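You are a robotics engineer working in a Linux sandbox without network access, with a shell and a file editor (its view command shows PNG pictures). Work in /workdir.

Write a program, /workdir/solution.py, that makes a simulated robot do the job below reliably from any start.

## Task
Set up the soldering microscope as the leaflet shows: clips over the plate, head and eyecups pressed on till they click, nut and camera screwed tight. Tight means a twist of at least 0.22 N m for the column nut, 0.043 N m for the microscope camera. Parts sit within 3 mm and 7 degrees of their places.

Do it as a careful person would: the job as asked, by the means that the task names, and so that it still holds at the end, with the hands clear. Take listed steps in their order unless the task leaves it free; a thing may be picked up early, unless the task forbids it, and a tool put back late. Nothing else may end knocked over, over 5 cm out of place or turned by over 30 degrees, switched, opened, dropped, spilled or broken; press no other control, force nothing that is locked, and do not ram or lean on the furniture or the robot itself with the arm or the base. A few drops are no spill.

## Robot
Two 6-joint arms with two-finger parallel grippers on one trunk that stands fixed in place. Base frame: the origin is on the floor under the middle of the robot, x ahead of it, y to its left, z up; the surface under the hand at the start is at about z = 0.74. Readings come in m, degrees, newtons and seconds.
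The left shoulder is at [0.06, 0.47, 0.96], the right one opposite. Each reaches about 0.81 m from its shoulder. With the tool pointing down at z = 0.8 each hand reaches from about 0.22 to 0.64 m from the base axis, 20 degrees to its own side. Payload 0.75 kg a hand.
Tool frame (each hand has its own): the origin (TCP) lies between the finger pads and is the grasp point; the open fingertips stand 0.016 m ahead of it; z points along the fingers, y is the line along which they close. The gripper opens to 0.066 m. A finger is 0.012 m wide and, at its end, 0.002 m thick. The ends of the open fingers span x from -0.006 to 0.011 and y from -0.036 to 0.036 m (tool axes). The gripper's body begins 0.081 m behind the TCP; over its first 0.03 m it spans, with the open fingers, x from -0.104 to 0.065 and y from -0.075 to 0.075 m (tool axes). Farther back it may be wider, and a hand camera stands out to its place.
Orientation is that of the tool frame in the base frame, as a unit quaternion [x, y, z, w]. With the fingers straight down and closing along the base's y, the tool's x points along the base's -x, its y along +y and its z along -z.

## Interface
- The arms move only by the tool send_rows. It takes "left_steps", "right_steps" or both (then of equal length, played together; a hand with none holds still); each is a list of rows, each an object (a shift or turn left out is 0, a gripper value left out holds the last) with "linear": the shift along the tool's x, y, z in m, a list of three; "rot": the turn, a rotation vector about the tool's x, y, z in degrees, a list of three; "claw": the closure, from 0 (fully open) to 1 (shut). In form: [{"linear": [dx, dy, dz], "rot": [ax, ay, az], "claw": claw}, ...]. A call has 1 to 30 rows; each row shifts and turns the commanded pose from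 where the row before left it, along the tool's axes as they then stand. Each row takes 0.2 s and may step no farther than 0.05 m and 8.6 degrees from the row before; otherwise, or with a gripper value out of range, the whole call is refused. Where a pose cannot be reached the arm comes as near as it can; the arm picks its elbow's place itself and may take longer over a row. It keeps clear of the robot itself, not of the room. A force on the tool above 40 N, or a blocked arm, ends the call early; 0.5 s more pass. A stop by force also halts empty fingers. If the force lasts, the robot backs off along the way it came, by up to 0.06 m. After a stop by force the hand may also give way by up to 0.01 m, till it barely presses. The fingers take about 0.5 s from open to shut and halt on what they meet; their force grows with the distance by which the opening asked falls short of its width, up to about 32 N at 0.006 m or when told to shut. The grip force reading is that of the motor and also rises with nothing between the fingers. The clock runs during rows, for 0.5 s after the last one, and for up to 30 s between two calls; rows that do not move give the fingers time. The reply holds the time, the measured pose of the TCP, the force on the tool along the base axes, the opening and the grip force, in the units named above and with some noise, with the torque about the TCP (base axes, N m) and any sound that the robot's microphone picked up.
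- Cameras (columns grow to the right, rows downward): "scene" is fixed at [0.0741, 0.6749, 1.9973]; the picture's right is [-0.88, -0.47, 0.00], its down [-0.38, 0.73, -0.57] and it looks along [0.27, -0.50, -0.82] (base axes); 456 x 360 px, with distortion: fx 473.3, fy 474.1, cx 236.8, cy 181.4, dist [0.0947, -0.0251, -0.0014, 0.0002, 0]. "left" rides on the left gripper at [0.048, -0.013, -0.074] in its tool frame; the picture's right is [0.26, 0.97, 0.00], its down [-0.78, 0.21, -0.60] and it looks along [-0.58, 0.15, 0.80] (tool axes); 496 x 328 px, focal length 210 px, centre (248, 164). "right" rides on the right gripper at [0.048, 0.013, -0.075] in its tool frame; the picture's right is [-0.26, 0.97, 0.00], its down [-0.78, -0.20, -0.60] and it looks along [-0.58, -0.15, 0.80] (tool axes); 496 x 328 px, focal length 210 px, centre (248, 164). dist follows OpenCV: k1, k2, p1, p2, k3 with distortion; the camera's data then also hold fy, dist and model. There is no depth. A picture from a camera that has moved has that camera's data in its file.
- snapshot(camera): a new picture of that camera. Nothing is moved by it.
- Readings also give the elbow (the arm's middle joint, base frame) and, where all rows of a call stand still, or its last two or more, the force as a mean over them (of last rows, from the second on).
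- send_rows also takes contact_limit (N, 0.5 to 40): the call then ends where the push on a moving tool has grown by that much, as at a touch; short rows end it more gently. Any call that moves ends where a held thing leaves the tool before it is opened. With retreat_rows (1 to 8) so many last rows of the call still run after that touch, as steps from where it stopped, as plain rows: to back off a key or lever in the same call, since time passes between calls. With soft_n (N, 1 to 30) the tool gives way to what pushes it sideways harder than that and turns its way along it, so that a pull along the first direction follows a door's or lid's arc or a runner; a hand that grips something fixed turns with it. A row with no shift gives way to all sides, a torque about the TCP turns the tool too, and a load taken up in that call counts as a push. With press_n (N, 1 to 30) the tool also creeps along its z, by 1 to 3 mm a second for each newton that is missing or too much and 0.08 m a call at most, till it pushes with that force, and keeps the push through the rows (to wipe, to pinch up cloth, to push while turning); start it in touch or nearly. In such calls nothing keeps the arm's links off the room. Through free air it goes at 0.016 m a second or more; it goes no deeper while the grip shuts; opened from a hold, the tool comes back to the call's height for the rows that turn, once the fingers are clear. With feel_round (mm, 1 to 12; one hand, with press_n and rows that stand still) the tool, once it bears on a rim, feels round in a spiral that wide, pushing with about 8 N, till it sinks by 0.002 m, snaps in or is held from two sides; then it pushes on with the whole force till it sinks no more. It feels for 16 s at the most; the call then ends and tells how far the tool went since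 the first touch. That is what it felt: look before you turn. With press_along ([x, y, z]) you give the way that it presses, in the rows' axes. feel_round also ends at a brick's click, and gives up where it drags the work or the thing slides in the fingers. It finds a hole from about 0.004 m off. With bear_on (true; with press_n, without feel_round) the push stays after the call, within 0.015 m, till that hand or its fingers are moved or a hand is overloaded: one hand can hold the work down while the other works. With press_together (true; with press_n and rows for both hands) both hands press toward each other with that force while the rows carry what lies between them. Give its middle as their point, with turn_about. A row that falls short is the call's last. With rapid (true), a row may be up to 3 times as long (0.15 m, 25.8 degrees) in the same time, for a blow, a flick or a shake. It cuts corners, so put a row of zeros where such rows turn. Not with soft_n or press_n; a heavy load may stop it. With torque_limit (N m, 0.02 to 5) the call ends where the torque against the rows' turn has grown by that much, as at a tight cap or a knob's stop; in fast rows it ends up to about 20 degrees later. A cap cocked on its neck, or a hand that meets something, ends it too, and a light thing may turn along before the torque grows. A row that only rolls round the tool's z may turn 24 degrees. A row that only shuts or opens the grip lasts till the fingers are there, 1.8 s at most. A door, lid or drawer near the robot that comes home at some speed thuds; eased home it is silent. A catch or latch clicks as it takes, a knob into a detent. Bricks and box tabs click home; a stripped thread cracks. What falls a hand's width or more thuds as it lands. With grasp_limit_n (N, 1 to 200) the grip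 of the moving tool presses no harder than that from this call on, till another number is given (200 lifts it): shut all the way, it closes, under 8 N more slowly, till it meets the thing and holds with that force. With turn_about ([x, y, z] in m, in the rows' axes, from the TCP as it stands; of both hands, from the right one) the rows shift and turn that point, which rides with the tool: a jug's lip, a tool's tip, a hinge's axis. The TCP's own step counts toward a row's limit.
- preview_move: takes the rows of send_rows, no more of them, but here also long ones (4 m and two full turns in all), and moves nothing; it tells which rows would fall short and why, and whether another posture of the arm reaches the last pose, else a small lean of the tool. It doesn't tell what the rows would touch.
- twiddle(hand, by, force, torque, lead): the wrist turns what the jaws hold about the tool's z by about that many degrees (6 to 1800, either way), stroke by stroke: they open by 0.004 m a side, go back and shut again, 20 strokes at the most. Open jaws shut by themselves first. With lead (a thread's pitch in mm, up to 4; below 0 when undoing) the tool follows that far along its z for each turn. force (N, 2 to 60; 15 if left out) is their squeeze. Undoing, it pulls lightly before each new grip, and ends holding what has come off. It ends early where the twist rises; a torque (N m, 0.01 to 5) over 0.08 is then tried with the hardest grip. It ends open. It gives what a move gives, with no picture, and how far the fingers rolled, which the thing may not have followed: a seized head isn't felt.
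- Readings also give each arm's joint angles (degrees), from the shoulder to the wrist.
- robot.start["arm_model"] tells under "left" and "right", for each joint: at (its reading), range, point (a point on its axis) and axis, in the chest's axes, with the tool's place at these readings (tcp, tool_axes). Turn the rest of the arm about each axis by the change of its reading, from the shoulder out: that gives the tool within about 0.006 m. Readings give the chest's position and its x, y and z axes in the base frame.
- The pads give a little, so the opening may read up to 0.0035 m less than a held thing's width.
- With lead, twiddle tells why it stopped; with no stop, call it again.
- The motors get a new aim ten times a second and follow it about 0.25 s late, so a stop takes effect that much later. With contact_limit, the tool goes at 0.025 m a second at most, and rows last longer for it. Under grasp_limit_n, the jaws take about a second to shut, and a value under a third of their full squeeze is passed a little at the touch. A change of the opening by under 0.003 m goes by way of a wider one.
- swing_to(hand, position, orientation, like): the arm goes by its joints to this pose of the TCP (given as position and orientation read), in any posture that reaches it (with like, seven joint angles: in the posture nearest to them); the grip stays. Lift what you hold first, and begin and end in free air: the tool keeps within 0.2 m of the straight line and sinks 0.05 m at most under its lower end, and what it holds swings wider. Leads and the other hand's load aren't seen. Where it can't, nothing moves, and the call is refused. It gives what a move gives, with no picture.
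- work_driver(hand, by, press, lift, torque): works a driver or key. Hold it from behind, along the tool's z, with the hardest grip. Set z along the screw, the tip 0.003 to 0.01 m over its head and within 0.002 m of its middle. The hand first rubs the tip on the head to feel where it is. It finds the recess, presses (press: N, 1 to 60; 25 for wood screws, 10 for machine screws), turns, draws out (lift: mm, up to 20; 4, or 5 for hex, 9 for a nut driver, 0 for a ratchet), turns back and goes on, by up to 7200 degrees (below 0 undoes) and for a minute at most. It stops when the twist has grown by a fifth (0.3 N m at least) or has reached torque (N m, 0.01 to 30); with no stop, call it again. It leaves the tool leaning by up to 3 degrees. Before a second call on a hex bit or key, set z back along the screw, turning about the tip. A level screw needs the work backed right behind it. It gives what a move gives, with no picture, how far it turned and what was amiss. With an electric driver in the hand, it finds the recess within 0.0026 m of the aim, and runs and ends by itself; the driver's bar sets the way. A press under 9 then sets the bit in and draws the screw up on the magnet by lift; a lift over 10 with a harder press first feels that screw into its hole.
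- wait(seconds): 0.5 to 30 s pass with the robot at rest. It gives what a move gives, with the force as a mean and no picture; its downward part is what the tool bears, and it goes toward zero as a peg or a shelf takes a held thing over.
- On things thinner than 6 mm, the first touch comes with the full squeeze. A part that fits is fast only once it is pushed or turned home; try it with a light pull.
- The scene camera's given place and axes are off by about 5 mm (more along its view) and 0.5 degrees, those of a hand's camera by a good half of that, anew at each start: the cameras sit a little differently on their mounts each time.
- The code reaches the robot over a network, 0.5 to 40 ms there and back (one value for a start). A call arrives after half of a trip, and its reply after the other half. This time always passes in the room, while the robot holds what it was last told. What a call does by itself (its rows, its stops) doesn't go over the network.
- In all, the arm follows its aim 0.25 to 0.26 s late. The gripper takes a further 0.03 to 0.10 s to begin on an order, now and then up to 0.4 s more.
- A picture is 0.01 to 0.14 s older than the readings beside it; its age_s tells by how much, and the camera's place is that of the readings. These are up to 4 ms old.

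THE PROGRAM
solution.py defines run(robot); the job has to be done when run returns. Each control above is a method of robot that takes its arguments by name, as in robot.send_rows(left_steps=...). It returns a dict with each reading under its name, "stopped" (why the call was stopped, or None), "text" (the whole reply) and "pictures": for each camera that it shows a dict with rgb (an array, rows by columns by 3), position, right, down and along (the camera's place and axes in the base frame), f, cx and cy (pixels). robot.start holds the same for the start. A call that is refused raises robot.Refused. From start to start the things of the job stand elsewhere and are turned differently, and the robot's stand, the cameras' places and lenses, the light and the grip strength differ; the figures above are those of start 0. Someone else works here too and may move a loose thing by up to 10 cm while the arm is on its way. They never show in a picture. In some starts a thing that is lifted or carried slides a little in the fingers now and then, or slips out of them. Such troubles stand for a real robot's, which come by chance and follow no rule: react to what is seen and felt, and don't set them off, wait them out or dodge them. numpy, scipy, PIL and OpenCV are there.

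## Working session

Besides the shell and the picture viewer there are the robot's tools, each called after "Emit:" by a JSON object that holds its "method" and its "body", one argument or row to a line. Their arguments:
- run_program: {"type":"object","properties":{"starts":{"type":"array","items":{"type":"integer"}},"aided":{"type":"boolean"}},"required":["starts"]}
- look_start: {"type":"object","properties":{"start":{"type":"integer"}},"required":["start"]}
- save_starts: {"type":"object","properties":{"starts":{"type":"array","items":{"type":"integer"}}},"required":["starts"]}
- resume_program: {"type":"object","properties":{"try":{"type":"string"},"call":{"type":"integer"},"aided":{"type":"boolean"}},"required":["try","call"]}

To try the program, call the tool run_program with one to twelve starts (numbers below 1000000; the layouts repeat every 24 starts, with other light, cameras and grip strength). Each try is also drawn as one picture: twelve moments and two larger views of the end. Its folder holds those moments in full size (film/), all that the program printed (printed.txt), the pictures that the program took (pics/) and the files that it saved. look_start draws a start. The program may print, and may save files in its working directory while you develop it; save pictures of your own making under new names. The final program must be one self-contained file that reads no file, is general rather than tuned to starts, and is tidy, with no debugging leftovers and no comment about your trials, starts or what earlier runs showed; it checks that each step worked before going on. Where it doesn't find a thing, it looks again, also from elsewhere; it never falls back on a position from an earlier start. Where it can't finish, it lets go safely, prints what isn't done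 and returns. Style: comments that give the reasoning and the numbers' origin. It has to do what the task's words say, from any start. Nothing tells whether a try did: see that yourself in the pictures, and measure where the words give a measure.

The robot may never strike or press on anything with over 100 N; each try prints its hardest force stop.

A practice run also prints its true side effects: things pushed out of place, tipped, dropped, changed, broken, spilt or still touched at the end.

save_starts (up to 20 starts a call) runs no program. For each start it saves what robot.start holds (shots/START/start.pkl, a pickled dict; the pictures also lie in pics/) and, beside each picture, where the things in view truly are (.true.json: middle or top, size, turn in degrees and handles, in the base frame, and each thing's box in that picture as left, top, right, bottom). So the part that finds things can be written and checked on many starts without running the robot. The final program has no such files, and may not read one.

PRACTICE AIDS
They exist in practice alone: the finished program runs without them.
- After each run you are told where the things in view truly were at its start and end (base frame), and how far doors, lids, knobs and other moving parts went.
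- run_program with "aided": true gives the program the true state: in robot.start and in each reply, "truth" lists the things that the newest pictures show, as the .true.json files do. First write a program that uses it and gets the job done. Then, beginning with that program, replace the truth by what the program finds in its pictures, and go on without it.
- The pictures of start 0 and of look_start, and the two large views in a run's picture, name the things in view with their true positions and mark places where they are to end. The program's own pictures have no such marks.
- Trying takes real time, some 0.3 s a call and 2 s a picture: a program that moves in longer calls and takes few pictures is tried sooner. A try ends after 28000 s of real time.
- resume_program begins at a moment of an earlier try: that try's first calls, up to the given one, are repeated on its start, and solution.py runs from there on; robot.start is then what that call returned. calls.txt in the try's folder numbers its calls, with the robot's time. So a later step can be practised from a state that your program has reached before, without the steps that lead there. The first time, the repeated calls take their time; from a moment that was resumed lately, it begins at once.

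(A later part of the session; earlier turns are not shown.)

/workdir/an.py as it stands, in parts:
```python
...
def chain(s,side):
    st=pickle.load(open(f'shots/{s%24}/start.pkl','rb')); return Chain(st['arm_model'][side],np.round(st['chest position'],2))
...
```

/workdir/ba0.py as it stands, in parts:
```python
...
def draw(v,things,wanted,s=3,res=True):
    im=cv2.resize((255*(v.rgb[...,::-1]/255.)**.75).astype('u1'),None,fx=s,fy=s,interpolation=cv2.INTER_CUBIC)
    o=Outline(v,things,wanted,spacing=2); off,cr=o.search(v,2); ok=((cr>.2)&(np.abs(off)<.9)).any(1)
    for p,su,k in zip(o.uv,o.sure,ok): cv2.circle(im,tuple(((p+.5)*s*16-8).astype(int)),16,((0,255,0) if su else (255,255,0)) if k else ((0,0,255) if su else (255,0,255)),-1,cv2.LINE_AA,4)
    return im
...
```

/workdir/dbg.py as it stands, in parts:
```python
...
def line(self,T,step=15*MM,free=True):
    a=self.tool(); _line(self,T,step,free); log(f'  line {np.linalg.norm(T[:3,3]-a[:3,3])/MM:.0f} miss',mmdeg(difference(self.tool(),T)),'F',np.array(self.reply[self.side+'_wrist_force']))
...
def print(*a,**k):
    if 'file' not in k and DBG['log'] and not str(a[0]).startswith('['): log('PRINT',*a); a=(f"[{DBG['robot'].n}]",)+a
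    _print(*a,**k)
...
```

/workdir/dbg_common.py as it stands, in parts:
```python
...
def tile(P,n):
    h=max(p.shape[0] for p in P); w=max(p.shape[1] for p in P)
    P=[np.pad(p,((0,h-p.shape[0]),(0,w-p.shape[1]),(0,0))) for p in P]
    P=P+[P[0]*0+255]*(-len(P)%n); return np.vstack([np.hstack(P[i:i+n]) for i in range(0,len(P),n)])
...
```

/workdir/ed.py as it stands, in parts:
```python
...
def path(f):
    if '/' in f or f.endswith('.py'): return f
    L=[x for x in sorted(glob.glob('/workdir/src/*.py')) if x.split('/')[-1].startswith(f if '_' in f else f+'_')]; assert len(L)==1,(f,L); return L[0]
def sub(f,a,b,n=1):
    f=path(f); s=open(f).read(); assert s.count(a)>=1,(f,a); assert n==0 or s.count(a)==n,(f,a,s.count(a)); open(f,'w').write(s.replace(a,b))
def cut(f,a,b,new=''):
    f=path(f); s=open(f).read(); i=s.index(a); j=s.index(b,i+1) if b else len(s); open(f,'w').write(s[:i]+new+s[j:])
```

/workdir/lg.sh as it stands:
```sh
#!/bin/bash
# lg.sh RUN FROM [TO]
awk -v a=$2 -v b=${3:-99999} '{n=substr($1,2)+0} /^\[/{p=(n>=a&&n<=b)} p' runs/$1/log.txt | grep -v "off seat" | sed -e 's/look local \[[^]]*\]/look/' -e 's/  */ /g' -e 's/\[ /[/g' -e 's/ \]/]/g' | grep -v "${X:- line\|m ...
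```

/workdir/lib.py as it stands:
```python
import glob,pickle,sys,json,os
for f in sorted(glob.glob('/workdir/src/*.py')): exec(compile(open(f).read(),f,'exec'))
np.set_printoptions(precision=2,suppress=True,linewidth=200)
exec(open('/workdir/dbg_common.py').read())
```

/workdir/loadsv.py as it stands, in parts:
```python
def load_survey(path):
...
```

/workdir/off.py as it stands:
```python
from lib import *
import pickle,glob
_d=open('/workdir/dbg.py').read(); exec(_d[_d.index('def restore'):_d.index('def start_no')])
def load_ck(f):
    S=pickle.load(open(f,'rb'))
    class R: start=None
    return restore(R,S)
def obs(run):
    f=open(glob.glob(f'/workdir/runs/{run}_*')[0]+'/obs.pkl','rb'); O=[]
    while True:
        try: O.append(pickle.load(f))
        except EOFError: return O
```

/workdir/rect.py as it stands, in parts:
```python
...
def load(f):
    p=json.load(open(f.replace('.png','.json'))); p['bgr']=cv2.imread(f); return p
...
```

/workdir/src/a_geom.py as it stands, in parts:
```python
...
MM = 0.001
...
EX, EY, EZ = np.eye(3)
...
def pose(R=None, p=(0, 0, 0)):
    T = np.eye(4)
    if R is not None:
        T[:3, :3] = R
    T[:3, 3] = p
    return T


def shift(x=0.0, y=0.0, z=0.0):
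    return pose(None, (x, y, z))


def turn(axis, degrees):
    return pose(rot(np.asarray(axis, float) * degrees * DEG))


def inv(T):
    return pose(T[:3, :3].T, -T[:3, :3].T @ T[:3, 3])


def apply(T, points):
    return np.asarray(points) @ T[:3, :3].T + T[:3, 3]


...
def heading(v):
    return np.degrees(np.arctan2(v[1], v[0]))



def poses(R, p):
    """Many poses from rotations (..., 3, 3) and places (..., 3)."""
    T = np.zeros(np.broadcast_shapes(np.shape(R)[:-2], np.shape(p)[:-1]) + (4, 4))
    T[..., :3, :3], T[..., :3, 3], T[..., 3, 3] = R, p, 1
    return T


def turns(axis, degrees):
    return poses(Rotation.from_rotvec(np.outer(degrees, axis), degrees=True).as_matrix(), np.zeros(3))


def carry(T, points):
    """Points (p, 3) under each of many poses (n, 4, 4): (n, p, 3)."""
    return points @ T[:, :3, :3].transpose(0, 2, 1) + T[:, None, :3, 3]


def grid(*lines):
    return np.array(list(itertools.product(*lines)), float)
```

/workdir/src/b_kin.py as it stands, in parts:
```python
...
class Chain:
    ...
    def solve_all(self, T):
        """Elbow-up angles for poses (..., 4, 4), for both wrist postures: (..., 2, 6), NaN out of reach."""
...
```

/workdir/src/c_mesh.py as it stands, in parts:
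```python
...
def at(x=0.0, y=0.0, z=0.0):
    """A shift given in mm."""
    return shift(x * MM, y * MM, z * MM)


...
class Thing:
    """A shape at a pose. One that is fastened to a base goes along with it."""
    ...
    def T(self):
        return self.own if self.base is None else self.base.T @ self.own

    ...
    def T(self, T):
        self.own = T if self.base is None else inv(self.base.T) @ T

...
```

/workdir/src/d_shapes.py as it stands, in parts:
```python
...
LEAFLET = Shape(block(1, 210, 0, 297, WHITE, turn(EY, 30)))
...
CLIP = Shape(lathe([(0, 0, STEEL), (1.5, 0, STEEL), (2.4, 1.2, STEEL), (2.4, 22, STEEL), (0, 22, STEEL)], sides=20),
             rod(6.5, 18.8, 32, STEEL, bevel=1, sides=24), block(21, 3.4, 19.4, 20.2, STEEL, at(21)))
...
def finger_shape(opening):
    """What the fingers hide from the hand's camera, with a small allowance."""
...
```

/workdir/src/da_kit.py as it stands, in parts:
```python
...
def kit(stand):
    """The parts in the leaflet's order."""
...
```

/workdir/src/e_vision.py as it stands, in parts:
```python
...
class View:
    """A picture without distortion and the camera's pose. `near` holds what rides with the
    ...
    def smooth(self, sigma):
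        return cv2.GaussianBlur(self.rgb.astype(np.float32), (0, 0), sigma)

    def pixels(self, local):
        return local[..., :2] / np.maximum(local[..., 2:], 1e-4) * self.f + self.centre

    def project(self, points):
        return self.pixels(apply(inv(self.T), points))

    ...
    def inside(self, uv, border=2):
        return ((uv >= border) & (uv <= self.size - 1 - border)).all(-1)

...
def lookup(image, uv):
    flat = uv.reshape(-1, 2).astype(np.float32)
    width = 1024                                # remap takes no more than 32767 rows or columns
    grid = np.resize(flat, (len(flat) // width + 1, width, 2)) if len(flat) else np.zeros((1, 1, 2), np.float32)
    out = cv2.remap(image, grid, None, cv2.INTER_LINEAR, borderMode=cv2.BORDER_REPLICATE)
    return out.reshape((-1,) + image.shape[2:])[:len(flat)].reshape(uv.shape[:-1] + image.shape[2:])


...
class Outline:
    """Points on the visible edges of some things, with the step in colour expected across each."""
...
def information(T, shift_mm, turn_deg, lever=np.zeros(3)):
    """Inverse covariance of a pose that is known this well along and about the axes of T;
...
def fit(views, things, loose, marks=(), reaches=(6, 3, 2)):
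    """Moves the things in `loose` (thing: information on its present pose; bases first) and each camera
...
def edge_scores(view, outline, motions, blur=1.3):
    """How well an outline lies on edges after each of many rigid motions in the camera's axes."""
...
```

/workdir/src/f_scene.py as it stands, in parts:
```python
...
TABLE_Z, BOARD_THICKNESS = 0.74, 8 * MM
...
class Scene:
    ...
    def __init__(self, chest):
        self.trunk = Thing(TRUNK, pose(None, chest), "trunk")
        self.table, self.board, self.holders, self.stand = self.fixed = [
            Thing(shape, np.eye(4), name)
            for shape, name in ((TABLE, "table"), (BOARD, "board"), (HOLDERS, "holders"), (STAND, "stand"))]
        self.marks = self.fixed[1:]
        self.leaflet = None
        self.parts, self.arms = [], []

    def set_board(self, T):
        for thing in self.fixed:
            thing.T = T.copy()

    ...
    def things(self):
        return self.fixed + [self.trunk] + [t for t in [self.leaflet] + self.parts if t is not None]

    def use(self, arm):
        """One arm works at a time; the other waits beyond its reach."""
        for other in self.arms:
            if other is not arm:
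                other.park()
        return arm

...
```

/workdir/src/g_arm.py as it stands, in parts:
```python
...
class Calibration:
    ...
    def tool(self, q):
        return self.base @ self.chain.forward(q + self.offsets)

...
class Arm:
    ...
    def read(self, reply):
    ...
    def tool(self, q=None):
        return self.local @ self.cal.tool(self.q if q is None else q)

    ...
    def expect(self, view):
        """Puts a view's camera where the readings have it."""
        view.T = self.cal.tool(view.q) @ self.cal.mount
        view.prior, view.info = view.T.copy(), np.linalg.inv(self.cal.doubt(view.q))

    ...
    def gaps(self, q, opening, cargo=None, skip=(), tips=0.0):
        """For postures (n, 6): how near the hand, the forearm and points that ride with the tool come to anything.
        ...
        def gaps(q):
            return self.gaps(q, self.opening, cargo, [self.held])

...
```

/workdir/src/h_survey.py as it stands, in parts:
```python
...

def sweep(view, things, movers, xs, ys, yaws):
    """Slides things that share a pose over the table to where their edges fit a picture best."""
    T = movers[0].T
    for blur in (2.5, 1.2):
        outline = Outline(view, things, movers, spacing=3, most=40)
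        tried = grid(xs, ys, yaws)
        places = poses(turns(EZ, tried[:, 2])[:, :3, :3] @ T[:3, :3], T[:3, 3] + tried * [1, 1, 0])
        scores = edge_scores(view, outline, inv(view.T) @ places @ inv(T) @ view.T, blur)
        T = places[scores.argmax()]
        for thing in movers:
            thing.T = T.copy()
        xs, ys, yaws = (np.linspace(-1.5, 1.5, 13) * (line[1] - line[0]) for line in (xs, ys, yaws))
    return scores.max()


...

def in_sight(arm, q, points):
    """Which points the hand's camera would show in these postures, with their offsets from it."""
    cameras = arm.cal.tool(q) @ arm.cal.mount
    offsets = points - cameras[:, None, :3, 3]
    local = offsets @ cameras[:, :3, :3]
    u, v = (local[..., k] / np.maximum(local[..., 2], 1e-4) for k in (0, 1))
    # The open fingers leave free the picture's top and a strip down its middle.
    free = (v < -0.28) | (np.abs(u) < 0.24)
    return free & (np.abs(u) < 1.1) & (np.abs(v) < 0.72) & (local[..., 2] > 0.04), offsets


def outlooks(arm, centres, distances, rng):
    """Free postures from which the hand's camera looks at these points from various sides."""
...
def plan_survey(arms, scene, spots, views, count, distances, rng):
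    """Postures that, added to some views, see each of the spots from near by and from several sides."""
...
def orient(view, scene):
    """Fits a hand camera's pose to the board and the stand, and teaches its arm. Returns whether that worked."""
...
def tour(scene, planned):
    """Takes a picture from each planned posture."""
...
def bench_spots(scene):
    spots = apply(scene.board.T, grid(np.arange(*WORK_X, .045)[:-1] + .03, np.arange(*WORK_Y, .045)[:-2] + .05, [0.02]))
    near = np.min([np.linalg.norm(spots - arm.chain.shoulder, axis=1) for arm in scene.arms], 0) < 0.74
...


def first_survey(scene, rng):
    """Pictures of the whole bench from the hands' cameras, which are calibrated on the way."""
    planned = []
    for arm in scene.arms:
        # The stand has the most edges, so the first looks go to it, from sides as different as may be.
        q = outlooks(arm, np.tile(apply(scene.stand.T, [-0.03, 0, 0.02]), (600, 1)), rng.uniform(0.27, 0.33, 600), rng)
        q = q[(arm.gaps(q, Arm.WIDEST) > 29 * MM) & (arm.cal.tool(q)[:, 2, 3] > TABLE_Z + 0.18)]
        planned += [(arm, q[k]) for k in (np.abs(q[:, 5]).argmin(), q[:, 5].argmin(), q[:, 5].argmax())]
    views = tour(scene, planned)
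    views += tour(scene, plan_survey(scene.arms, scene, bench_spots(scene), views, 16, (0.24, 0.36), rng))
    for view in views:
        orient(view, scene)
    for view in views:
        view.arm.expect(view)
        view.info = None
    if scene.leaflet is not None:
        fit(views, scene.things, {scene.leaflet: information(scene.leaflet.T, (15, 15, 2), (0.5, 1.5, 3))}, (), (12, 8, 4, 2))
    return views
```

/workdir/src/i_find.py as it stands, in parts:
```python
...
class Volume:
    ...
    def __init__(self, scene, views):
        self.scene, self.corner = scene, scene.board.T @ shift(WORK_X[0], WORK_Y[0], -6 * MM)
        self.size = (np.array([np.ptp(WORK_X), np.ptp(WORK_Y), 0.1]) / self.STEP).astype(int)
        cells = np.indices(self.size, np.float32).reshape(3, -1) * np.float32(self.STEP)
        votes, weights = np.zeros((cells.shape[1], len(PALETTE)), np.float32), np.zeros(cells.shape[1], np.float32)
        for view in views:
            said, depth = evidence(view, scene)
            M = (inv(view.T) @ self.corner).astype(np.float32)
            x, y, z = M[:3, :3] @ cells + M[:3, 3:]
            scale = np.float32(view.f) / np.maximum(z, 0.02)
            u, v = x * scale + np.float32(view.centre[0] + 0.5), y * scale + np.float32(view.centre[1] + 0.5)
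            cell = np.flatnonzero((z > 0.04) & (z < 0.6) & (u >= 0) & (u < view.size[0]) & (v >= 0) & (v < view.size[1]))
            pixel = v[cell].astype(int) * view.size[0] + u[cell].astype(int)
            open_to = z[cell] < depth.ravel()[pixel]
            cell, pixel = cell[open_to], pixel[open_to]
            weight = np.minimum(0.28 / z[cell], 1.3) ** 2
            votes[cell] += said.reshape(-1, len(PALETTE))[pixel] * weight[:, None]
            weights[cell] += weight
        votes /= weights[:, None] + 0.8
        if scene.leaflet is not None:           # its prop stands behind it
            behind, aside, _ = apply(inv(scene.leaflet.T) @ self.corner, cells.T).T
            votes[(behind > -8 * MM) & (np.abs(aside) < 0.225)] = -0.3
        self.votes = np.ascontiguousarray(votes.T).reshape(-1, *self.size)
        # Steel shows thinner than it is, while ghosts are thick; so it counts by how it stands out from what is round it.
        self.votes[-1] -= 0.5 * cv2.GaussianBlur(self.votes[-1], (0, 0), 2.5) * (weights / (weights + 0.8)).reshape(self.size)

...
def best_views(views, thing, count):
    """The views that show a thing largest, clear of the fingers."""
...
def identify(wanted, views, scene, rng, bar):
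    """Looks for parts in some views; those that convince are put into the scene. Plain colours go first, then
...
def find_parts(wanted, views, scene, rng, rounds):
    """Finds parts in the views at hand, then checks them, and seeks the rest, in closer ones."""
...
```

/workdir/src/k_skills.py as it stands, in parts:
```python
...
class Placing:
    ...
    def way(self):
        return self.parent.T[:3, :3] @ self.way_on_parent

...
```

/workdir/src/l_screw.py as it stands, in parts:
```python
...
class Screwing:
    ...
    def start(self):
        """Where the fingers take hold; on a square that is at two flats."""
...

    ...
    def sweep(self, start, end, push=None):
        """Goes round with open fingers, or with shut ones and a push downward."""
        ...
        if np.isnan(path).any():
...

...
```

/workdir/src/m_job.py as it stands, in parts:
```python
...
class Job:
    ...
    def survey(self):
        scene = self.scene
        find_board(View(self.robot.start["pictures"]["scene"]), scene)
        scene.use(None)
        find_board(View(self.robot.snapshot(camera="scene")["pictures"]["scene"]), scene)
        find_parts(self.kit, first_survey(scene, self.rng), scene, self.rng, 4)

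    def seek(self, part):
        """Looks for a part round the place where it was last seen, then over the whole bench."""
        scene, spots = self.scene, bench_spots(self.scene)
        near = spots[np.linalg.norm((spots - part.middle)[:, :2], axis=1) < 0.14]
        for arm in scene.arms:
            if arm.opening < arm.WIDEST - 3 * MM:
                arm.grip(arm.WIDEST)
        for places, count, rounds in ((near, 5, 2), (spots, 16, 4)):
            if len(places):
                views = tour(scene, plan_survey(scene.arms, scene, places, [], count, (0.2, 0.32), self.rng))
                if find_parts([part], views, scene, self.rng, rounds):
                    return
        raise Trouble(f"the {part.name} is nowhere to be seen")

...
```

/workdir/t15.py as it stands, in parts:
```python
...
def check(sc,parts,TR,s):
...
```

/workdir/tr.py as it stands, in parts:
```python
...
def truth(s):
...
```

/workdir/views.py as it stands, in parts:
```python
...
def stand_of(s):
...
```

```bash
cd /workdir && X=mass ./lg.sh 047_start2 80 175 | cut -c1-190 | uniq | head -70; python - <<'E'
from off import *
import glob
for f in sorted(glob.glob('runs/047_start2/ck_*.pkl'),key=lambda s:int(s.split('_')[-1][:-4]))[:1]:
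    job=load_ck(f)
    for p in job.kit[:3]: print(f,p.name,apply(inv(job.scene.board.T),p.middle)+stand_of(2),p.T[:3,2],p.T[:3,0])
from tr import *
print([(x['centre'],x['tilt'],x['yaw']) for x in truth(2) if 'clip' in x['name']])
E
```

```text
[108] survey [0.97, 0.65, 0.43, 1.07, 0.87, 1.01, 0.76, 0.86, 0.94, 0.88, 0.94, 0.89, 0.87, 0.89, 0.84, 1.0] 15
[108] CHECKPOINT survey real 519s cpu 199s
[108] PLAN stage plate left cost 2.3 lean 0 final True 1s
[111] look stand [-0.1 -0. 0.] 0.85 | stage plate 0.66/268 d[-0.5 1. 2.5 0.2 2.3 0.4] truth-me [0.4 -0.7 -2.3] tilt 0/2
[112] line 23 miss [0.3 0.1 0.6 -0.3 -0.1 0.3] F [-4.2 4.8 2.8]
[113] look stand [-0.1 0. 0.] 0.85 | stage plate 0.62/551 d[0.2 0.1 -0.1 1.8 -0.7 0.5] truth-me [0.3 -0.7 -2.1] tilt 0/3
[114] line 13 miss [-0.1 -0.1 0.4 -0.1 -0. -0.1] F [-2.8 5.6 3.6]
[115] line 8 miss [-0.5 0.3 -0.8 0.3 0.3 -0.1] F [-0.6 1.2 3.4]
[116] grip 0.0 -> 58.4 33.1 [0.1 -0.4 0.7 0.1 -0. -0.]
[117] line 30 miss [1.7 -1.1 1. -0. -0.3 0.] F [-0.4 -0.2 -5.3]
[118] look stand [-0.2 -0.1 0.] 0.86 | held 0.68/345 d[-0.6 0.3 2.2 0.9 -2.6 0.] truth-me [0. 0.1 0.1] tilt 1/1
[121] look stand [-0.1 -0.1 0.] 0.93 | held 0.75/343 d[0.2 -0.3 0.4 -0.9 -1.4 0.3] truth-me [0. 0.4 0.8] tilt 1/2
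[122] line 13 miss [0.4 -1. 1.4 -0.3 -0.1 0.1] F [-2.9 6.1 1.5]
[123] look stand [-0.1 -0.2 0.] 0.90 | held 0.72/340 d[0.3 -0.1 -0.3 -0.3 -0.2 -0.1] truth-me [-0.8 0. 0.3] tilt 2/1
[124] line 7 miss [1.3 -0.2 0. -0. -0.1 0.4] F [-0.9 0.8 2.6]
[125] line 9 miss [1.1 0. 3.6 -0.2 -0.1 -0.1] F [-3.5 6.5 8.7]
[125] touch() h 12.9 -> 0.5 off [1.1 -0.1 -0.2 -0.1 -0.1] F [-3.5 6.5 8.7]
[125] enter() h 12.9 -> 0.5 off [1.1 -0.1 -0.2 -0.1 -0.1] F [-3.5 6.5 8.7]
[126] line 4 miss [1. -0.1 3.5 -0.2 -0. -0.1] F [-5.6 10.9 5.3]
[127] look stand [-0. -0.2 0.] 0.96 | held 0.78/346 d[-0.7 0. -0.3 0.4 1.8 0.1] truth-me [-0.4 0.4 -0.5] tilt 1/2
[127] lower() h 0.5 -> 0.7 off [0.4 -0.3 0.1 -1.8 -0.1] F [-5.6 10.9 5.3]
[128] grip 66.0 -> 65.8 0.0 [-0.3 -0.1 0.3 0. 0. -0.]
[129] line 12 miss [0.3 0.4 -0.3 0.2 0.1 0.1] F [3.8 -6.4 -3.9]
[130] line 28 miss [1.3 0.2 1. 0.1 -0.2 0.1] F [2.9 -3.6 -3.5]
[131] look stand [-0. -0.2 0.] 0.95 | stage plate 0.89/249 d[-0.5 0.3 0.3 -1.5 4.3 -0.7] truth-me [-0.3 0. -0.8] tilt 0/3
[131] settle stage plate [0.2 1. 2.9 0.]
[131] CHECKPOINT stage plate real 557s cpu 203s
[131] PRINT Trying again: no hand can take the stage clip where it lies.
[131] GIVEN UP stage clip no hand can take the stage clip where it lies
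[134] CHECKPOINT stage clip real 564s cpu 204s
runs/047_start2/ck_108.pkl stage plate [0.27 0.19 0.75] [ 0. -0.  1.] [-0.37 -0.93 -0.  ]
runs/047_start2/ck_108.pkl stage clip [0.61 0.19 0.77] [ 0.02  0.95 -0.32] [0.21 0.31 0.93]
runs/047_start2/ck_108.pkl stage clip [0.62 0.13 0.76] [ 0.31 -0.95 -0.  ] [0.23 0.07 0.97]
[([0.479, 0.425, 0.745], 90, 23.0), ([0.379, 0.424, 0.745], 90, 15.0)]
```

```bash
cd /workdir && cat t15.py loadsv.py; ls sv sv/9 | head -30; ls runs/047_start2/pics | head -8; ls runs/047_start2/pics | wc -l; cat runs/047_start2/pics/$(ls runs/047_start2/pics | grep json | sed -n 12p) | head -c 700; grep -l "sv/\|sv.pkl\|views" x*.py
```

```text
exec(open('lib.py').read()); exec(open('loadsv.py').read())
from tr import truth
def check(sc,parts,TR,s):
    for p in parts:
        c=apply(inv(sc.board.T),p.middle)+stand_of(s)+[0,.001,0]; T=[x for x in TR if x['name']==p.name]
        e=min(T,key=lambda x:np.linalg.norm(x['centre']-c)) if T else None
        err=np.linalg.norm(e['centre']-c)/MM if e else -1; tilt=angle_between(p.T[:3,2],EZ)
        if p not in sc.parts or err>3 or (e and min(abs(tilt-e['tilt']),abs(180-tilt-e['tilt']) if p.flip is not None else 99)>6): print('  ',p.name,p in sc.parts,round(p.score,2),'err',round(err,1),'tilt',round(tilt),e and e['tilt'])
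if __name__=='__main__':
  for s in map(int,sys.argv[1:]):
    sc,arms,views,sv,D=load_survey(f'sv/{s}.pkl'); rng=np.random.default_rng(0); t=time.time()
    fit(views, sc.things, {sc.leaflet: information(sc.leaflet.T, (15, 15, 2), (0.5, 1.5, 3))}, (), (12, 8, 4, 2))
    parts=kit(sc.stand); identify(parts,views,sc,rng,.7); print('start',s,round(time.time()-t),np.array([p.score for p in parts])); check(sc,parts,truth(s%24),s)
    pickle.dump([(p.name,p.T) for p in parts],open(f'sv/{s}_parts.pkl','wb'))
def load_survey(path):
    D=pickle.load(open(path,'rb'))
    class R: start=D['start']
    sc=Scene(np.round(R.start['chest position'],2)); sc.set_board(D['board']); sc.leaflet=Thing(LEAFLET,D['leaflet'],'leaflet')
    arms={s:Arm(R,s,sc) for s in ('left','right')}; views=[]
    def mk(e):
        v=View.__new__(View); v.f,v.centre,v.rgb,v.T=e['f'],e['centre'],e['rgb'],e['T']; v.size=np.array(v.rgb.shape[1::-1]); v.near=[]; v.info=None; v.prior=v.T.copy(); return v
    for s in arms: arms[s].cal.set(D['cal'][s])
    for e in D['views']:
        v=mk(e); v.arm=a=arms[e['side']]; v.q=e['q']; v.near=[Thing(finger_shape(.066),inv(a.cal.mount),'fingers')]; views.append(v)
    return sc,list(arms.values()),views,mk(D['scene']),D
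sv:
0.pkl
0_parts.pkl
15.pkl
15_parts.pkl
17.pkl
17_parts.pkl
20.pkl
20_parts.pkl
21.pkl
21_parts.pkl
4.pkl
4_parts.pkl
9.pkl
9_parts.pkl
000_left.json
000_left.png
000_right.json
000_right.png
000_scene.json
000_scene.png
007_scene.json
007_scene.png
454
{"position": [0.1771, -0.1145, 0.9179], "right": [0.5257, 0.8495, 0.0442], "down": [0.0148, -0.061, 0.998], "along": [0.8506, -0.524, -0.0447], "f": 210.4, "cx": 248.0, "cy": 164.0, "age_s": 0.041}x1.pyls: cannot access 'sv/9': No such file or directory
```

Emit:
{"method": "look_start", "body": {
  "start": 2
}}

```text
t: 0.0
left_position: [0.3268, 0.1339, 1.0486]
left_orientation: [0.002, 1.0, 0.006, -0.004]
left_wrist_force: [0.1, 0.2, -0.2]
left_moment: [-0.06, 0.01, -0.01]
left_gripper_width: 0.066
left_finger_force: 0.1
left_joint angles: [51.6, 14.4, 0.0, 73.2, 0.0, 93.3, 51.3]
left_elbow: [0.1423, 0.3651, 1.2339]
right_position: [0.264, -0.1162, 1.0748]
right_orientation: [-0.002, 1.0, -0.005, -0.004]
right_wrist_force: [-0.5, -0.5, 0.5]
right_moment: [-0.01, -0.05, -0.01]
right_gripper_width: 0.0659
right_finger_force: 0.0
right_joint angles: [60.0, 10.4, 0.0, 73.8, 0.2, 96.6, 59.7]
right_elbow: [0.1158, -0.3713, 1.2421]
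chest position: [0.0001, 0.0001, 0.9601]
chest axes: [[1.0, -0.0002, 0.0], [0.0002, 1.0, 0.0], [0.0, 0.0, 1.0]]
pictures: runs/048_start2/pics/000_scene.png, runs/048_start2/pics/000_right.png, runs/048_start2/pics/000_left.png
```

```bash
cd /workdir && cat > rs.py <<'E'
# rebuild the survey views of a whole try
from off import *
def survey_views(run):
    ck=sorted(glob.glob(f'runs/{run}/ck_*.pkl'),key=lambda s:int(s.split('_')[-1][:-4]))[0]; n=int(ck.split('_')[-1][:-4])
    job=load_ck(ck); sc=job.scene; views=[]
    for f in sorted(glob.glob(f'runs/{run}/pics/*_left.json')+glob.glob(f'runs/{run}/pics/*_right.json'),key=lambda f:int(os.path.basename(f).split('_')[0])):
        k=int(os.path.basename(f).split('_')[0])
        if not 0<k<=n: continue
        p=json.load(open(f)); p['rgb']=cv2.imread(f[:-4]+'png')[...,::-1]; v=View(p); a=sc.arms['right' in f]
        Q=a.chain.solve_all(v.T@inv(a.cal.given)); v.arm=a; v.q=Q[0]; v.n=k
        if np.isnan(v.q).any(): continue
        v.near=[Thing(finger_shape(.066),inv(a.cal.mount),'fingers')]; a.expect(v); v.info=None; views.append(v)
    return job,views
def true_place(job,s,c): return apply(job.scene.board.T,np.array(c)-stand_of(s)-[0,.001,0])
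E
cat > t30.py <<'E'
from rs import *
from tr import truth
job,views=survey_views('047_start2'); print(len(views),[v.n for v in views])
P=[]
for c in [x['centre'] for x in truth(2) if 'clip' in x['name']]+[np.r_[.61,.19,.77]]:
    c=true_place(job,2,c); t=Thing(CLIP,pose(None,c-CLIP.middle)); B=best_views(views,t,6)
    for v in B+[None]*(6-len(B)):
        if v is None: P.append(np.zeros((240,240,3),'u1')); continue
        x,y=v.project(c[None])[0].astype(int); r=40
        im=np.pad(v.rgb,((r,r),(r,r),(0,0)))[y:y+2*r,x:x+2*r,::-1]; im=cv2.resize(im,None,fx=3,fy=3,interpolation=cv2.INTER_CUBIC); cv2.putText(im,f"{v.n} {np.linalg.norm(v.T[:3,3]-c):.2f}",(5,20),0,.6,(0,255,255),2); P.append(im)
cv2.imwrite('v/a.jpg',tile(P,6))
E
python t30.py
```

```text
34 [11, 14, 17, 23, 26, 30, 34, 36, 39, 41, 44, 46, 49, 51, 54, 60, 63, 65, 68, 70, 72, 75, 79, 81, 83, 86, 88, 90, 92, 98, 100, 103, 105, 107]Traceback (most recent call last):
  File "/workdir/t30.py", line 10, in <module>
    im=np.pad(v.rgb,((r,r),(r,r),(0,0)))[y:y+2*r,x:x+2*r,::-1]; im=cv2.resize(im,None,fx=3,fy=3,interpolation=cv2.INTER_CUBIC); cv2.putText(im,f"{v.n} {np.linalg.norm(v.T[:3,3]-c):.2f}",(5,20),0,.6,(0,255,255),2); P.append(im)
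                                                                   ~~~~~~~~~~^^^^^^^^^^^^^^^^^^^^^^^^^^^^^^^^^^^^^^^^^^^^^^^^^
cv2.error: OpenCV(4.12.0) /io/opencv/modules/imgproc/src/resize.cpp:4208: error: (-215:Assertion failed) !ssize.empty() in function 'resize'
```

```bash
cd /workdir && sed -i 's/x,y=v.project(c\[None\])\[0\].astype(int); r=40/x,y=v.project(c[None])[0].clip(0,v.size-1).astype(int); r=40/' t30.py && python t30.py
```

```text
34 [11, 14, 17, 23, 26, 30, 34, 36, 39, 41, 44, 46, 49, 51, 54, 60, 63, 65, 68, 70, 72, 75, 79, 81, 83, 86, 88, 90, 92, 98, 100, 103, 105, 107]
```

View /workdir/v/a.jpg

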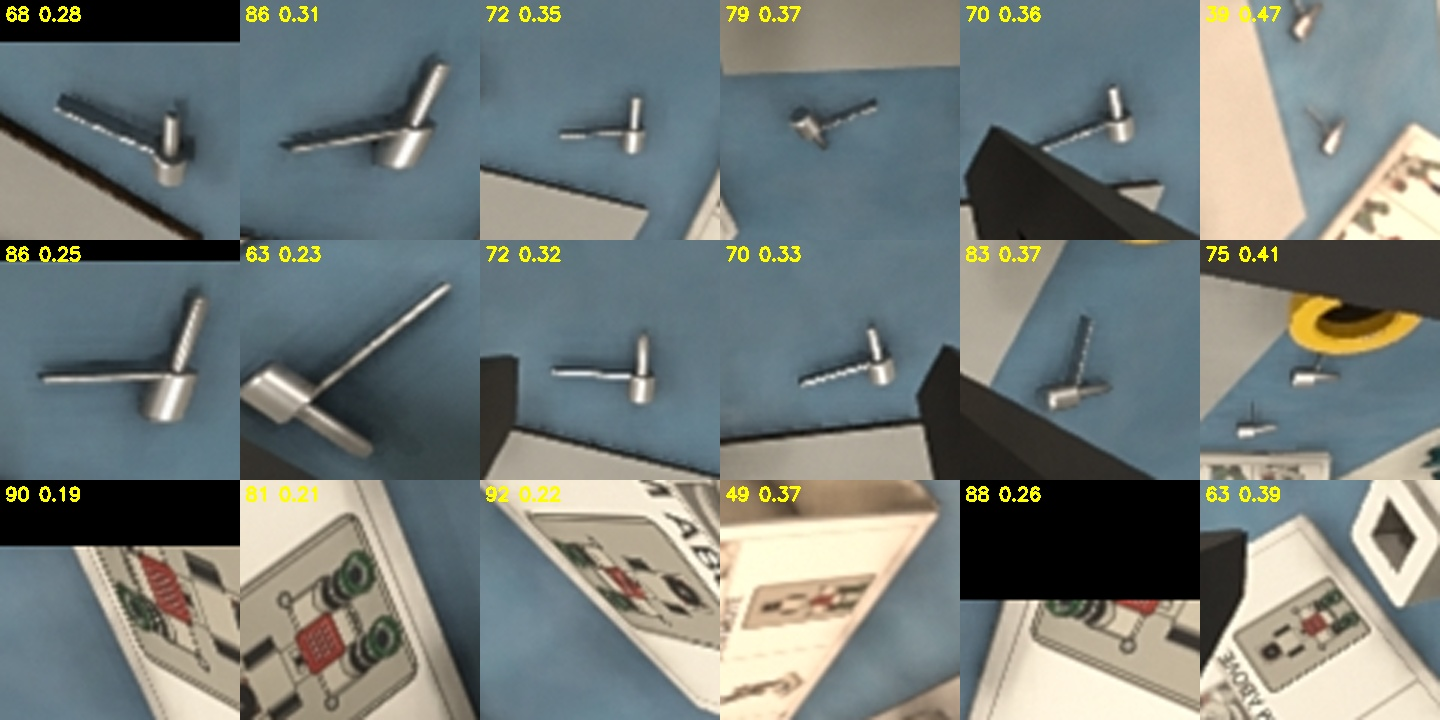

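```bash
cd /workdir && cat > t31.py <<'E'
from rs import *
from tr import truth
for s in (2,7,8,16):
    job,views=survey_views(f'047_start{s}'); sc=job.scene
    L=sc.leaflet; print(s,None if L is None else (apply(inv(sc.board.T),L.middle)+stand_of(s),heading(L.T[:,0])),[(x['name'],x.get('centre'),x.get('yaw'),x.get('size')) for x in truth(s) if 'leaf' in x['name'] or 'sheet' in x['name']])
print({x['name'] for x in truth(2)})
job,views=survey_views(f'047_start2'); sc=job.scene
v=View({**json.load(open('runs/047_start2/pics/007_scene.json')),'rgb':cv2.imread('runs/047_start2/pics/007_scene.png')[...,::-1]})
W=sc.marks+([sc.leaflet] if sc.leaflet else [])
cv2.imwrite('v/a.jpg',tile([draw(v,sc.things,W,2)]+[draw(v,sc.things,W,2) for v in views if v.n in(39,)],2))
E
python t31.py
```

```text
2 (array([0.65, 0.44, 0.87]), np.float64(7.262552861778758)) []
7 (array([0.72, 0.35, 0.87]), np.float64(-4.468359640031491)) []
8 (array([0.62, 0.49, 0.87]), np.float64(-2.368442646171734)) []
16 (array([0.64, 0.13, 0.87]), np.float64(-1.5195366548933846)) []
{'camera adapter', 'stage clip', 'red collar', 'eyecup', 'long spacer', 'stage plate', 'microscope head', 'microscope camera', 'zoom body', 'eyepiece', 'column nut', 'ring light', 'focus arm'}
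```

View /workdir/v/a.jpg

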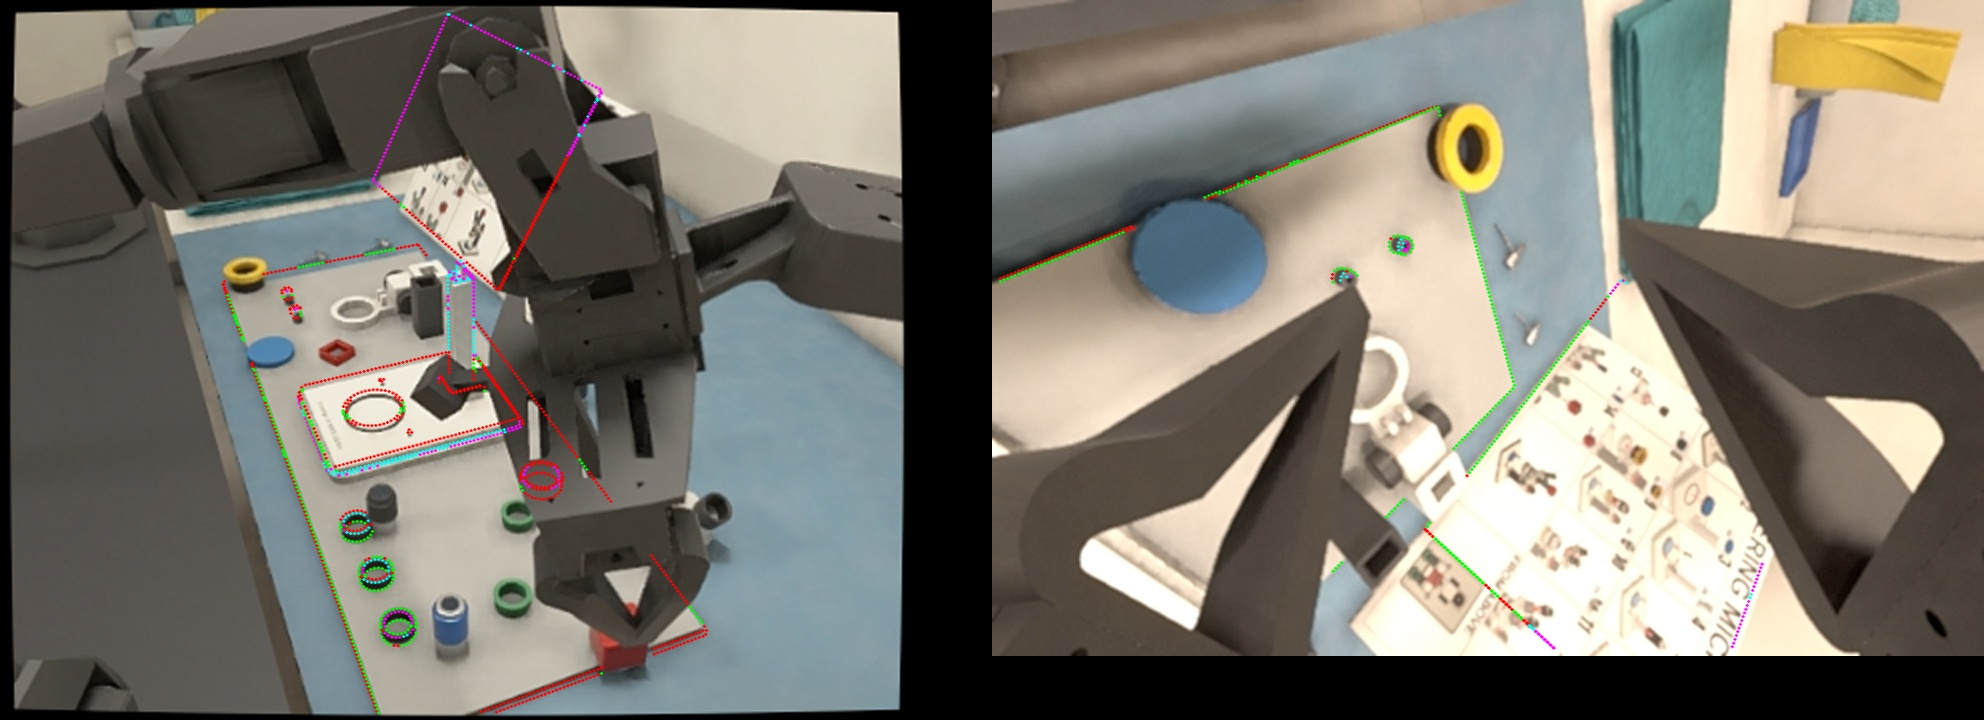

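```bash
cd /workdir && cat ed.py && python - <<'E'
from ed import *
cut('h_sur','def sweep(view','def in_sight','''def sweep(T, xs, ys, yaws, score):
    """Slides a pose over the table to where it scores best, on a coarse grid and then on a fine one."""
    for fine in (False, True):
        tried = grid(xs, ys, yaws)
        places = poses(turns(EZ, tried[:, 2])[:, :3, :3] @ T[:3, :3], T[:3, 3] + tried * [1, 1, 0])
        T = places[score(T, places, fine).argmax()]
        xs, ys, yaws = (np.linspace(-1.5, 1.5, 13) * (line[1] - line[0]) for line in (xs, ys, yaws))
    return T


def find_board(view, scene):
    """The board with the stand, by their edges in the scene camera's picture."""
    def score(T, places, fine):
        scene.set_board(T)
        outline = Outline(view, [scene.trunk] + scene.fixed, scene.marks, spacing=3, most=40)
        return edge_scores(view, outline, inv(view.T) @ places @ inv(T) @ view.T, 1.2 if fine else 2.5)

    scene.set_board(sweep(shift(0.42, 0, TABLE_Z + BOARD_THICKNESS), np.arange(-.16, .17, .012), np.arange(-.36, .37, .012),
                          np.arange(-30, 31, 2.5), score))


def find_leaflet(views, scene):
    """The leaflet behind the board: where the pictures are bright just within its outline and less so just outside.
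    An arm may hide it from any one camera, so all pictures count."""
    ups, acrosses = np.linspace(25, 270, 7), np.linspace(-190, 190, 8)

    def outline(grown):
        points = np.vstack([grid([0], [-210 - grown, 210 + grown], ups), grid([0], acrosses, [-grown, 297 + grown])])
        return apply(turn(EY, 30), points * MM)

    def score(_, places, fine):
        total = np.zeros(len(places))
        for view in views:
            red = view.smooth(1)[..., 0]                # the blue table is dark in it
            paper, seen = np.minimum(red / np.quantile(red, 0.97), 1), inv(view.T) @ places
            within, outside = (view.pixels(carry(seen, outline(k * (4 if fine else 10)))) for k in (-1, 1))
            total += ((lookup(paper, within) - lookup(paper, outside)) * view.inside(within) * view.inside(outside)).sum(1)
        return total

    scene.leaflet.T = sweep(scene.board.T @ at(180, 300, -8), np.arange(-.12, .13, .015), np.arange(-.24, .25, .015),
                            np.arange(-24, 25, 3), score)


''')
E
cat > t32.py <<'E'
from rs import *
exec(open('loadsv.py').read())
def rel(sc): return f"{(apply(inv(sc.board.T),sc.leaflet.middle)/MM)[:2].round()} {heading((inv(sc.board.T)@sc.leaflet.T)[:,0]):.0f}"
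def pic(f): return View({**json.load(open(f+'.json')),'rgb':cv2.imread(f+'.png')[...,::-1]})
def tryall(name,sc,sv,views):
    out=[rel(sc)]; t=time.time()
    for V in (sv,sv+views[:6],sv+views[:22]): find_leaflet(V,sc); out.append(rel(sc))
    t=time.time()-t
    f=fit(views[:22], sc.things, {sc.leaflet: information(sc.leaflet.T, (15, 15, 2), (0.5, 1.5, 3))}, (), (12, 8, 4, 2)); print(name,' | '.join(out),'| fit',rel(sc),f[sc.leaflet],round(t,1))
for s in (2,7,8,16):
    job,views=survey_views(f'047_start{s}'); tryall(s,job.scene,[pic(f[:-5]) for f in sorted(glob.glob(f'runs/047_start{s}/pics/*scene.json'))],views)
for s in (0,4,9,15,17,20,21):
    sc,arms,views,sv,D=load_survey(f'sv/{s}.pkl'); tryall(s,sc,[View(D['start']['pictures']['scene']),sv],views)
E
python t32.py
```

```text
import glob
def path(f):
    if '/' in f or f.endswith('.py'): return f
    L=[x for x in sorted(glob.glob('/workdir/src/*.py')) if x.split('/')[-1].startswith(f if '_' in f else f+'_')]; assert len(L)==1,(f,L); return L[0]
def sub(f,a,b,n=1):
    f=path(f); s=open(f).read(); assert s.count(a)>=1,(f,a); assert n==0 or s.count(a)==n,(f,a,s.count(a)); open(f,'w').write(s.replace(a,b))
def cut(f,a,b,new=''):
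    f=path(f); s=open(f).read(); i=s.index(a); j=s.index(b,i+1) if b else len(s); open(f,'w').write(s[:i]+new+s[j:])
2 [255. 436.] 7 | [261. 333.] 8 | [265. 336.] 7 | [265. 336.] 8 | fit [265. 334.] 8 (np.float64(0.8030891833460871), 2116) 4.3
7 [277. 305.] -4 | [280. 297.] -5 | [280. 297.] -5 | [280. 301.] -5 | fit [276. 305.] -4 (np.float64(0.8627826151812156), 1918) 3.6
8 [276. 338.] -2 | [287. 333.] -4 | [276. 339.] -2 | [276. 338.] -3 | fit [275. 337.] -2 (np.float64(0.8981625864343202), 2106) 4.0
16 [245. 331.] -2 | [258. 340.] -1 | [250. 336.] -2 | [247. 332.] -2 | fit [247. 331.] -2 (np.float64(0.8136458447185195), 1789) 4.0
0 [263. 323.] -3 | [265. 321.] -4 | [262. 321.] -4 | [258. 325.] -4 | fit [256. 326.] -3 (np.float64(0.8156751152489343), 1835) 3.7
4 [278. 307.] 5 | [284. 302.] 4 | [284. 312.] 4 | [280. 313.] 5 | fit [280. 313.] 5 (np.float64(0.8957228985649465), 1974) 3.7
9 [290. 300.] -2 | [189. 138.] 2 | [280. 292.] -3 | [280. 292.] -3 | fit [280. 294.] -3 (np.float64(0.7505258374955552), 2199) 3.5
15 [260. 286.] 1 | [262. 282.] 1 | [262. 283.] 2 | [262. 290.] 1 | fit [258. 289.] 1 (np.float64(0.9176762290378349), 1787) 3.0
17 [269. 330.] 2 | [262. 330.] 0 | [262. 327.] 1 | [262. 328.] 1 | fit [261. 328.] 2 (np.float64(0.8164114459015007), 2333) 4.1
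20 [275. 289.] -4 | [280. 297.] -5 | [269. 288.] -6 | [269. 286.] -8 | fit [267. 287.] -6 (np.float64(0.9235439403930142), 1676) 4.0
21 [263. 322.] -2 | [265. 321.] -2 | [265. 321.] -2 | [262. 329.] -1 | fit [262. 331.] -1 (np.float64(0.8469999554424069), 2174) 3.3
```

```bash
cd /workdir && python - <<'E'
from ed import *
sub('h_sur','np.arange(-.12, .13, .015), np.arange(-.24, .25, .015)','np.arange(-.03, .13, .015), np.arange(-.24, .25, .015)')
cut('h_sur','def first_survey',None,'''def first_survey(robot, scene, rng):
    """Pictures of the whole bench from the hands' cameras, which are calibrated on the way."""
    overviews, planned = [View(robot.start["pictures"]["scene"])], []
    find_board(overviews[0], scene)
    find_leaflet(overviews, scene)
    scene.use(None)
    overviews.append(View(robot.snapshot(camera="scene")["pictures"]["scene"]))
    find_board(overviews[1], scene)
    find_leaflet(overviews, scene)
    for arm in scene.arms:
        # The stand has the most edges, so the first looks go to it, from sides as different as may be.
        q = outlooks(arm, np.tile(apply(scene.stand.T, [-0.03, 0, 0.02]), (600, 1)), rng.uniform(0.27, 0.33, 600), rng)
        q = q[(arm.gaps(q, Arm.WIDEST) > 29 * MM) & (arm.cal.tool(q)[:, 2, 3] > TABLE_Z + 0.18)]
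        planned += [(arm, q[k]) for k in (np.abs(q[:, 5]).argmin(), q[:, 5].argmin(), q[:, 5].argmax())]
    views = tour(scene, planned)
    find_leaflet(overviews + views, scene)
    views += tour(scene, plan_survey(scene.arms, scene, bench_spots(scene), views, 16, (0.24, 0.36), rng))
    for view in views:
        orient(view, scene)
    for view in views:
        view.arm.expect(view)
        view.info = None
    find_leaflet(views, scene)
    fit(views, scene.things, {scene.leaflet: information(scene.leaflet.T, (15, 15, 2), (0.5, 1.5, 3))}, (), (12, 8, 4, 2))
    return views
''')
cut('m_job','        scene = self.scene\n        find_board(View(self.robot.start','    def seek','''        find_parts(self.kit, first_survey(self.robot, self.scene, self.rng), self.scene, self.rng, 4)

''')
sub('f_sc','        self.leaflet = None\n','        self.leaflet = Thing(LEAFLET, np.eye(4), "leaflet")\n')
sub('f_sc','self.fixed + [self.trunk] + [t for t in [self.leaflet] + self.parts if t is not None]','self.fixed + [self.trunk, self.leaflet] + self.parts')
sub('i_f','''        if scene.leaflet is not None:           # its prop stands behind it
            behind, aside, _ = apply(inv(scene.leaflet.T) @ self.corner, cells.T).T
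            votes[(behind > -8 * MM) & (np.abs(aside) < 0.225)] = -0.3
''','''        behind, aside, _ = apply(inv(scene.leaflet.T) @ self.corner, cells.T).T
        votes[(behind > -8 * MM) & (np.abs(aside) < 0.225)] = -0.3              # the leaflet and its prop
''')
E
python t32.py | cut -c1-60; cat > t33.py <<'E'
from rs import *
exec(open('t15.py').read().split("if __name__")[0].split('\n',1)[1])
for run in sys.argv[1:]:
    s=int(run.split('start')[1]); job,views=survey_views(run); sc=job.scene; views=views[:22]
    find_leaflet(views,sc); fit(views, sc.things, {sc.leaflet: information(sc.leaflet.T, (15, 15, 2), (0.5, 1.5, 3))}, (), (12, 8, 4, 2))
    sc.parts=[]; parts=kit(sc.stand); identify(parts,views,sc,np.random.default_rng(0),.7); print(run,np.array([p.score for p in parts])); check(sc,parts,truth(s%24),s)
E
python t33.py 047_start2 047_start8 & python t33.py 047_start7 047_start16; wait
```

```text
2 [255. 436.] 7 | [261. 333.] 8 | [265. 336.] 7 | [265. 336.
7 [277. 305.] -4 | [280. 297.] -5 | [280. 297.] -5 | [280. 3
8 [276. 338.] -2 | [287. 333.] -4 | [276. 339.] -2 | [276. 3
16 [245. 331.] -2 | [258. 340.] -1 | [250. 336.] -2 | [247. 
0 [263. 323.] -3 | [265. 321.] -4 | [262. 321.] -4 | [258. 3
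4 [278. 307.] 5 | [284. 302.] 4 | [284. 312.] 4 | [280. 313.
9 [290. 300.] -2 | [322. 308.] -4 | [280. 292.] -3 | [280. 2
15 [260. 286.] 1 | [262. 282.] 1 | [262. 283.] 2 | [262. 290
17 [269. 330.] 2 | [262. 330.] 0 | [262. 327.] 1 | [262. 328
20 [275. 289.] -4 | [280. 297.] -5 | [269. 288.] -6 | [269. 
21 [263. 322.] -2 | [265. 321.] -2 | [265. 321.] -2 | [262. 
047_start2 [0.88 0.87 0.82 1.02 0.8  0.97 0.92 0.84 0.9  0.78 0.91 0.84 0.85 0.8  0.8  0.94]
047_start8 [1.05 0.84 0.83 0.93 0.92 0.87 0.76 0.81 0.76 0.72 0.76 0.74 0.8  0.75 0.8  0.92]
   long spacer True 0.93 err 3.2 tilt 1 0
   red collar True 0.87 err 3.3 tilt 0 0
   column nut True 0.76 err 3.5 tilt 1 0
   eyepiece True 0.76 err 3.8 tilt 2 0
   eyecup True 0.75 err 3.1 tilt 1 0
047_start7 [1.11 0.89 0.55 0.94 0.95 0.94 1.02 0.87 0.85 0.88 0.83 0.82 0.79 0.73 0.78 0.93]
   stage clip False 0.55 err 3.3 tilt 106 101
   column nut True 1.02 err 2.9 tilt 179 0
047_start16 [0.95 0.83 0.71 0.97 0.89 0.79 0.9  0.93 0.78 0.77 0.89 0.84 0.72 0.66 0.76 0.87]
   stage clip True 0.71 err 263.3 tilt 90 90
   eyecup False 0.66 err 0.3 tilt 0 0
```

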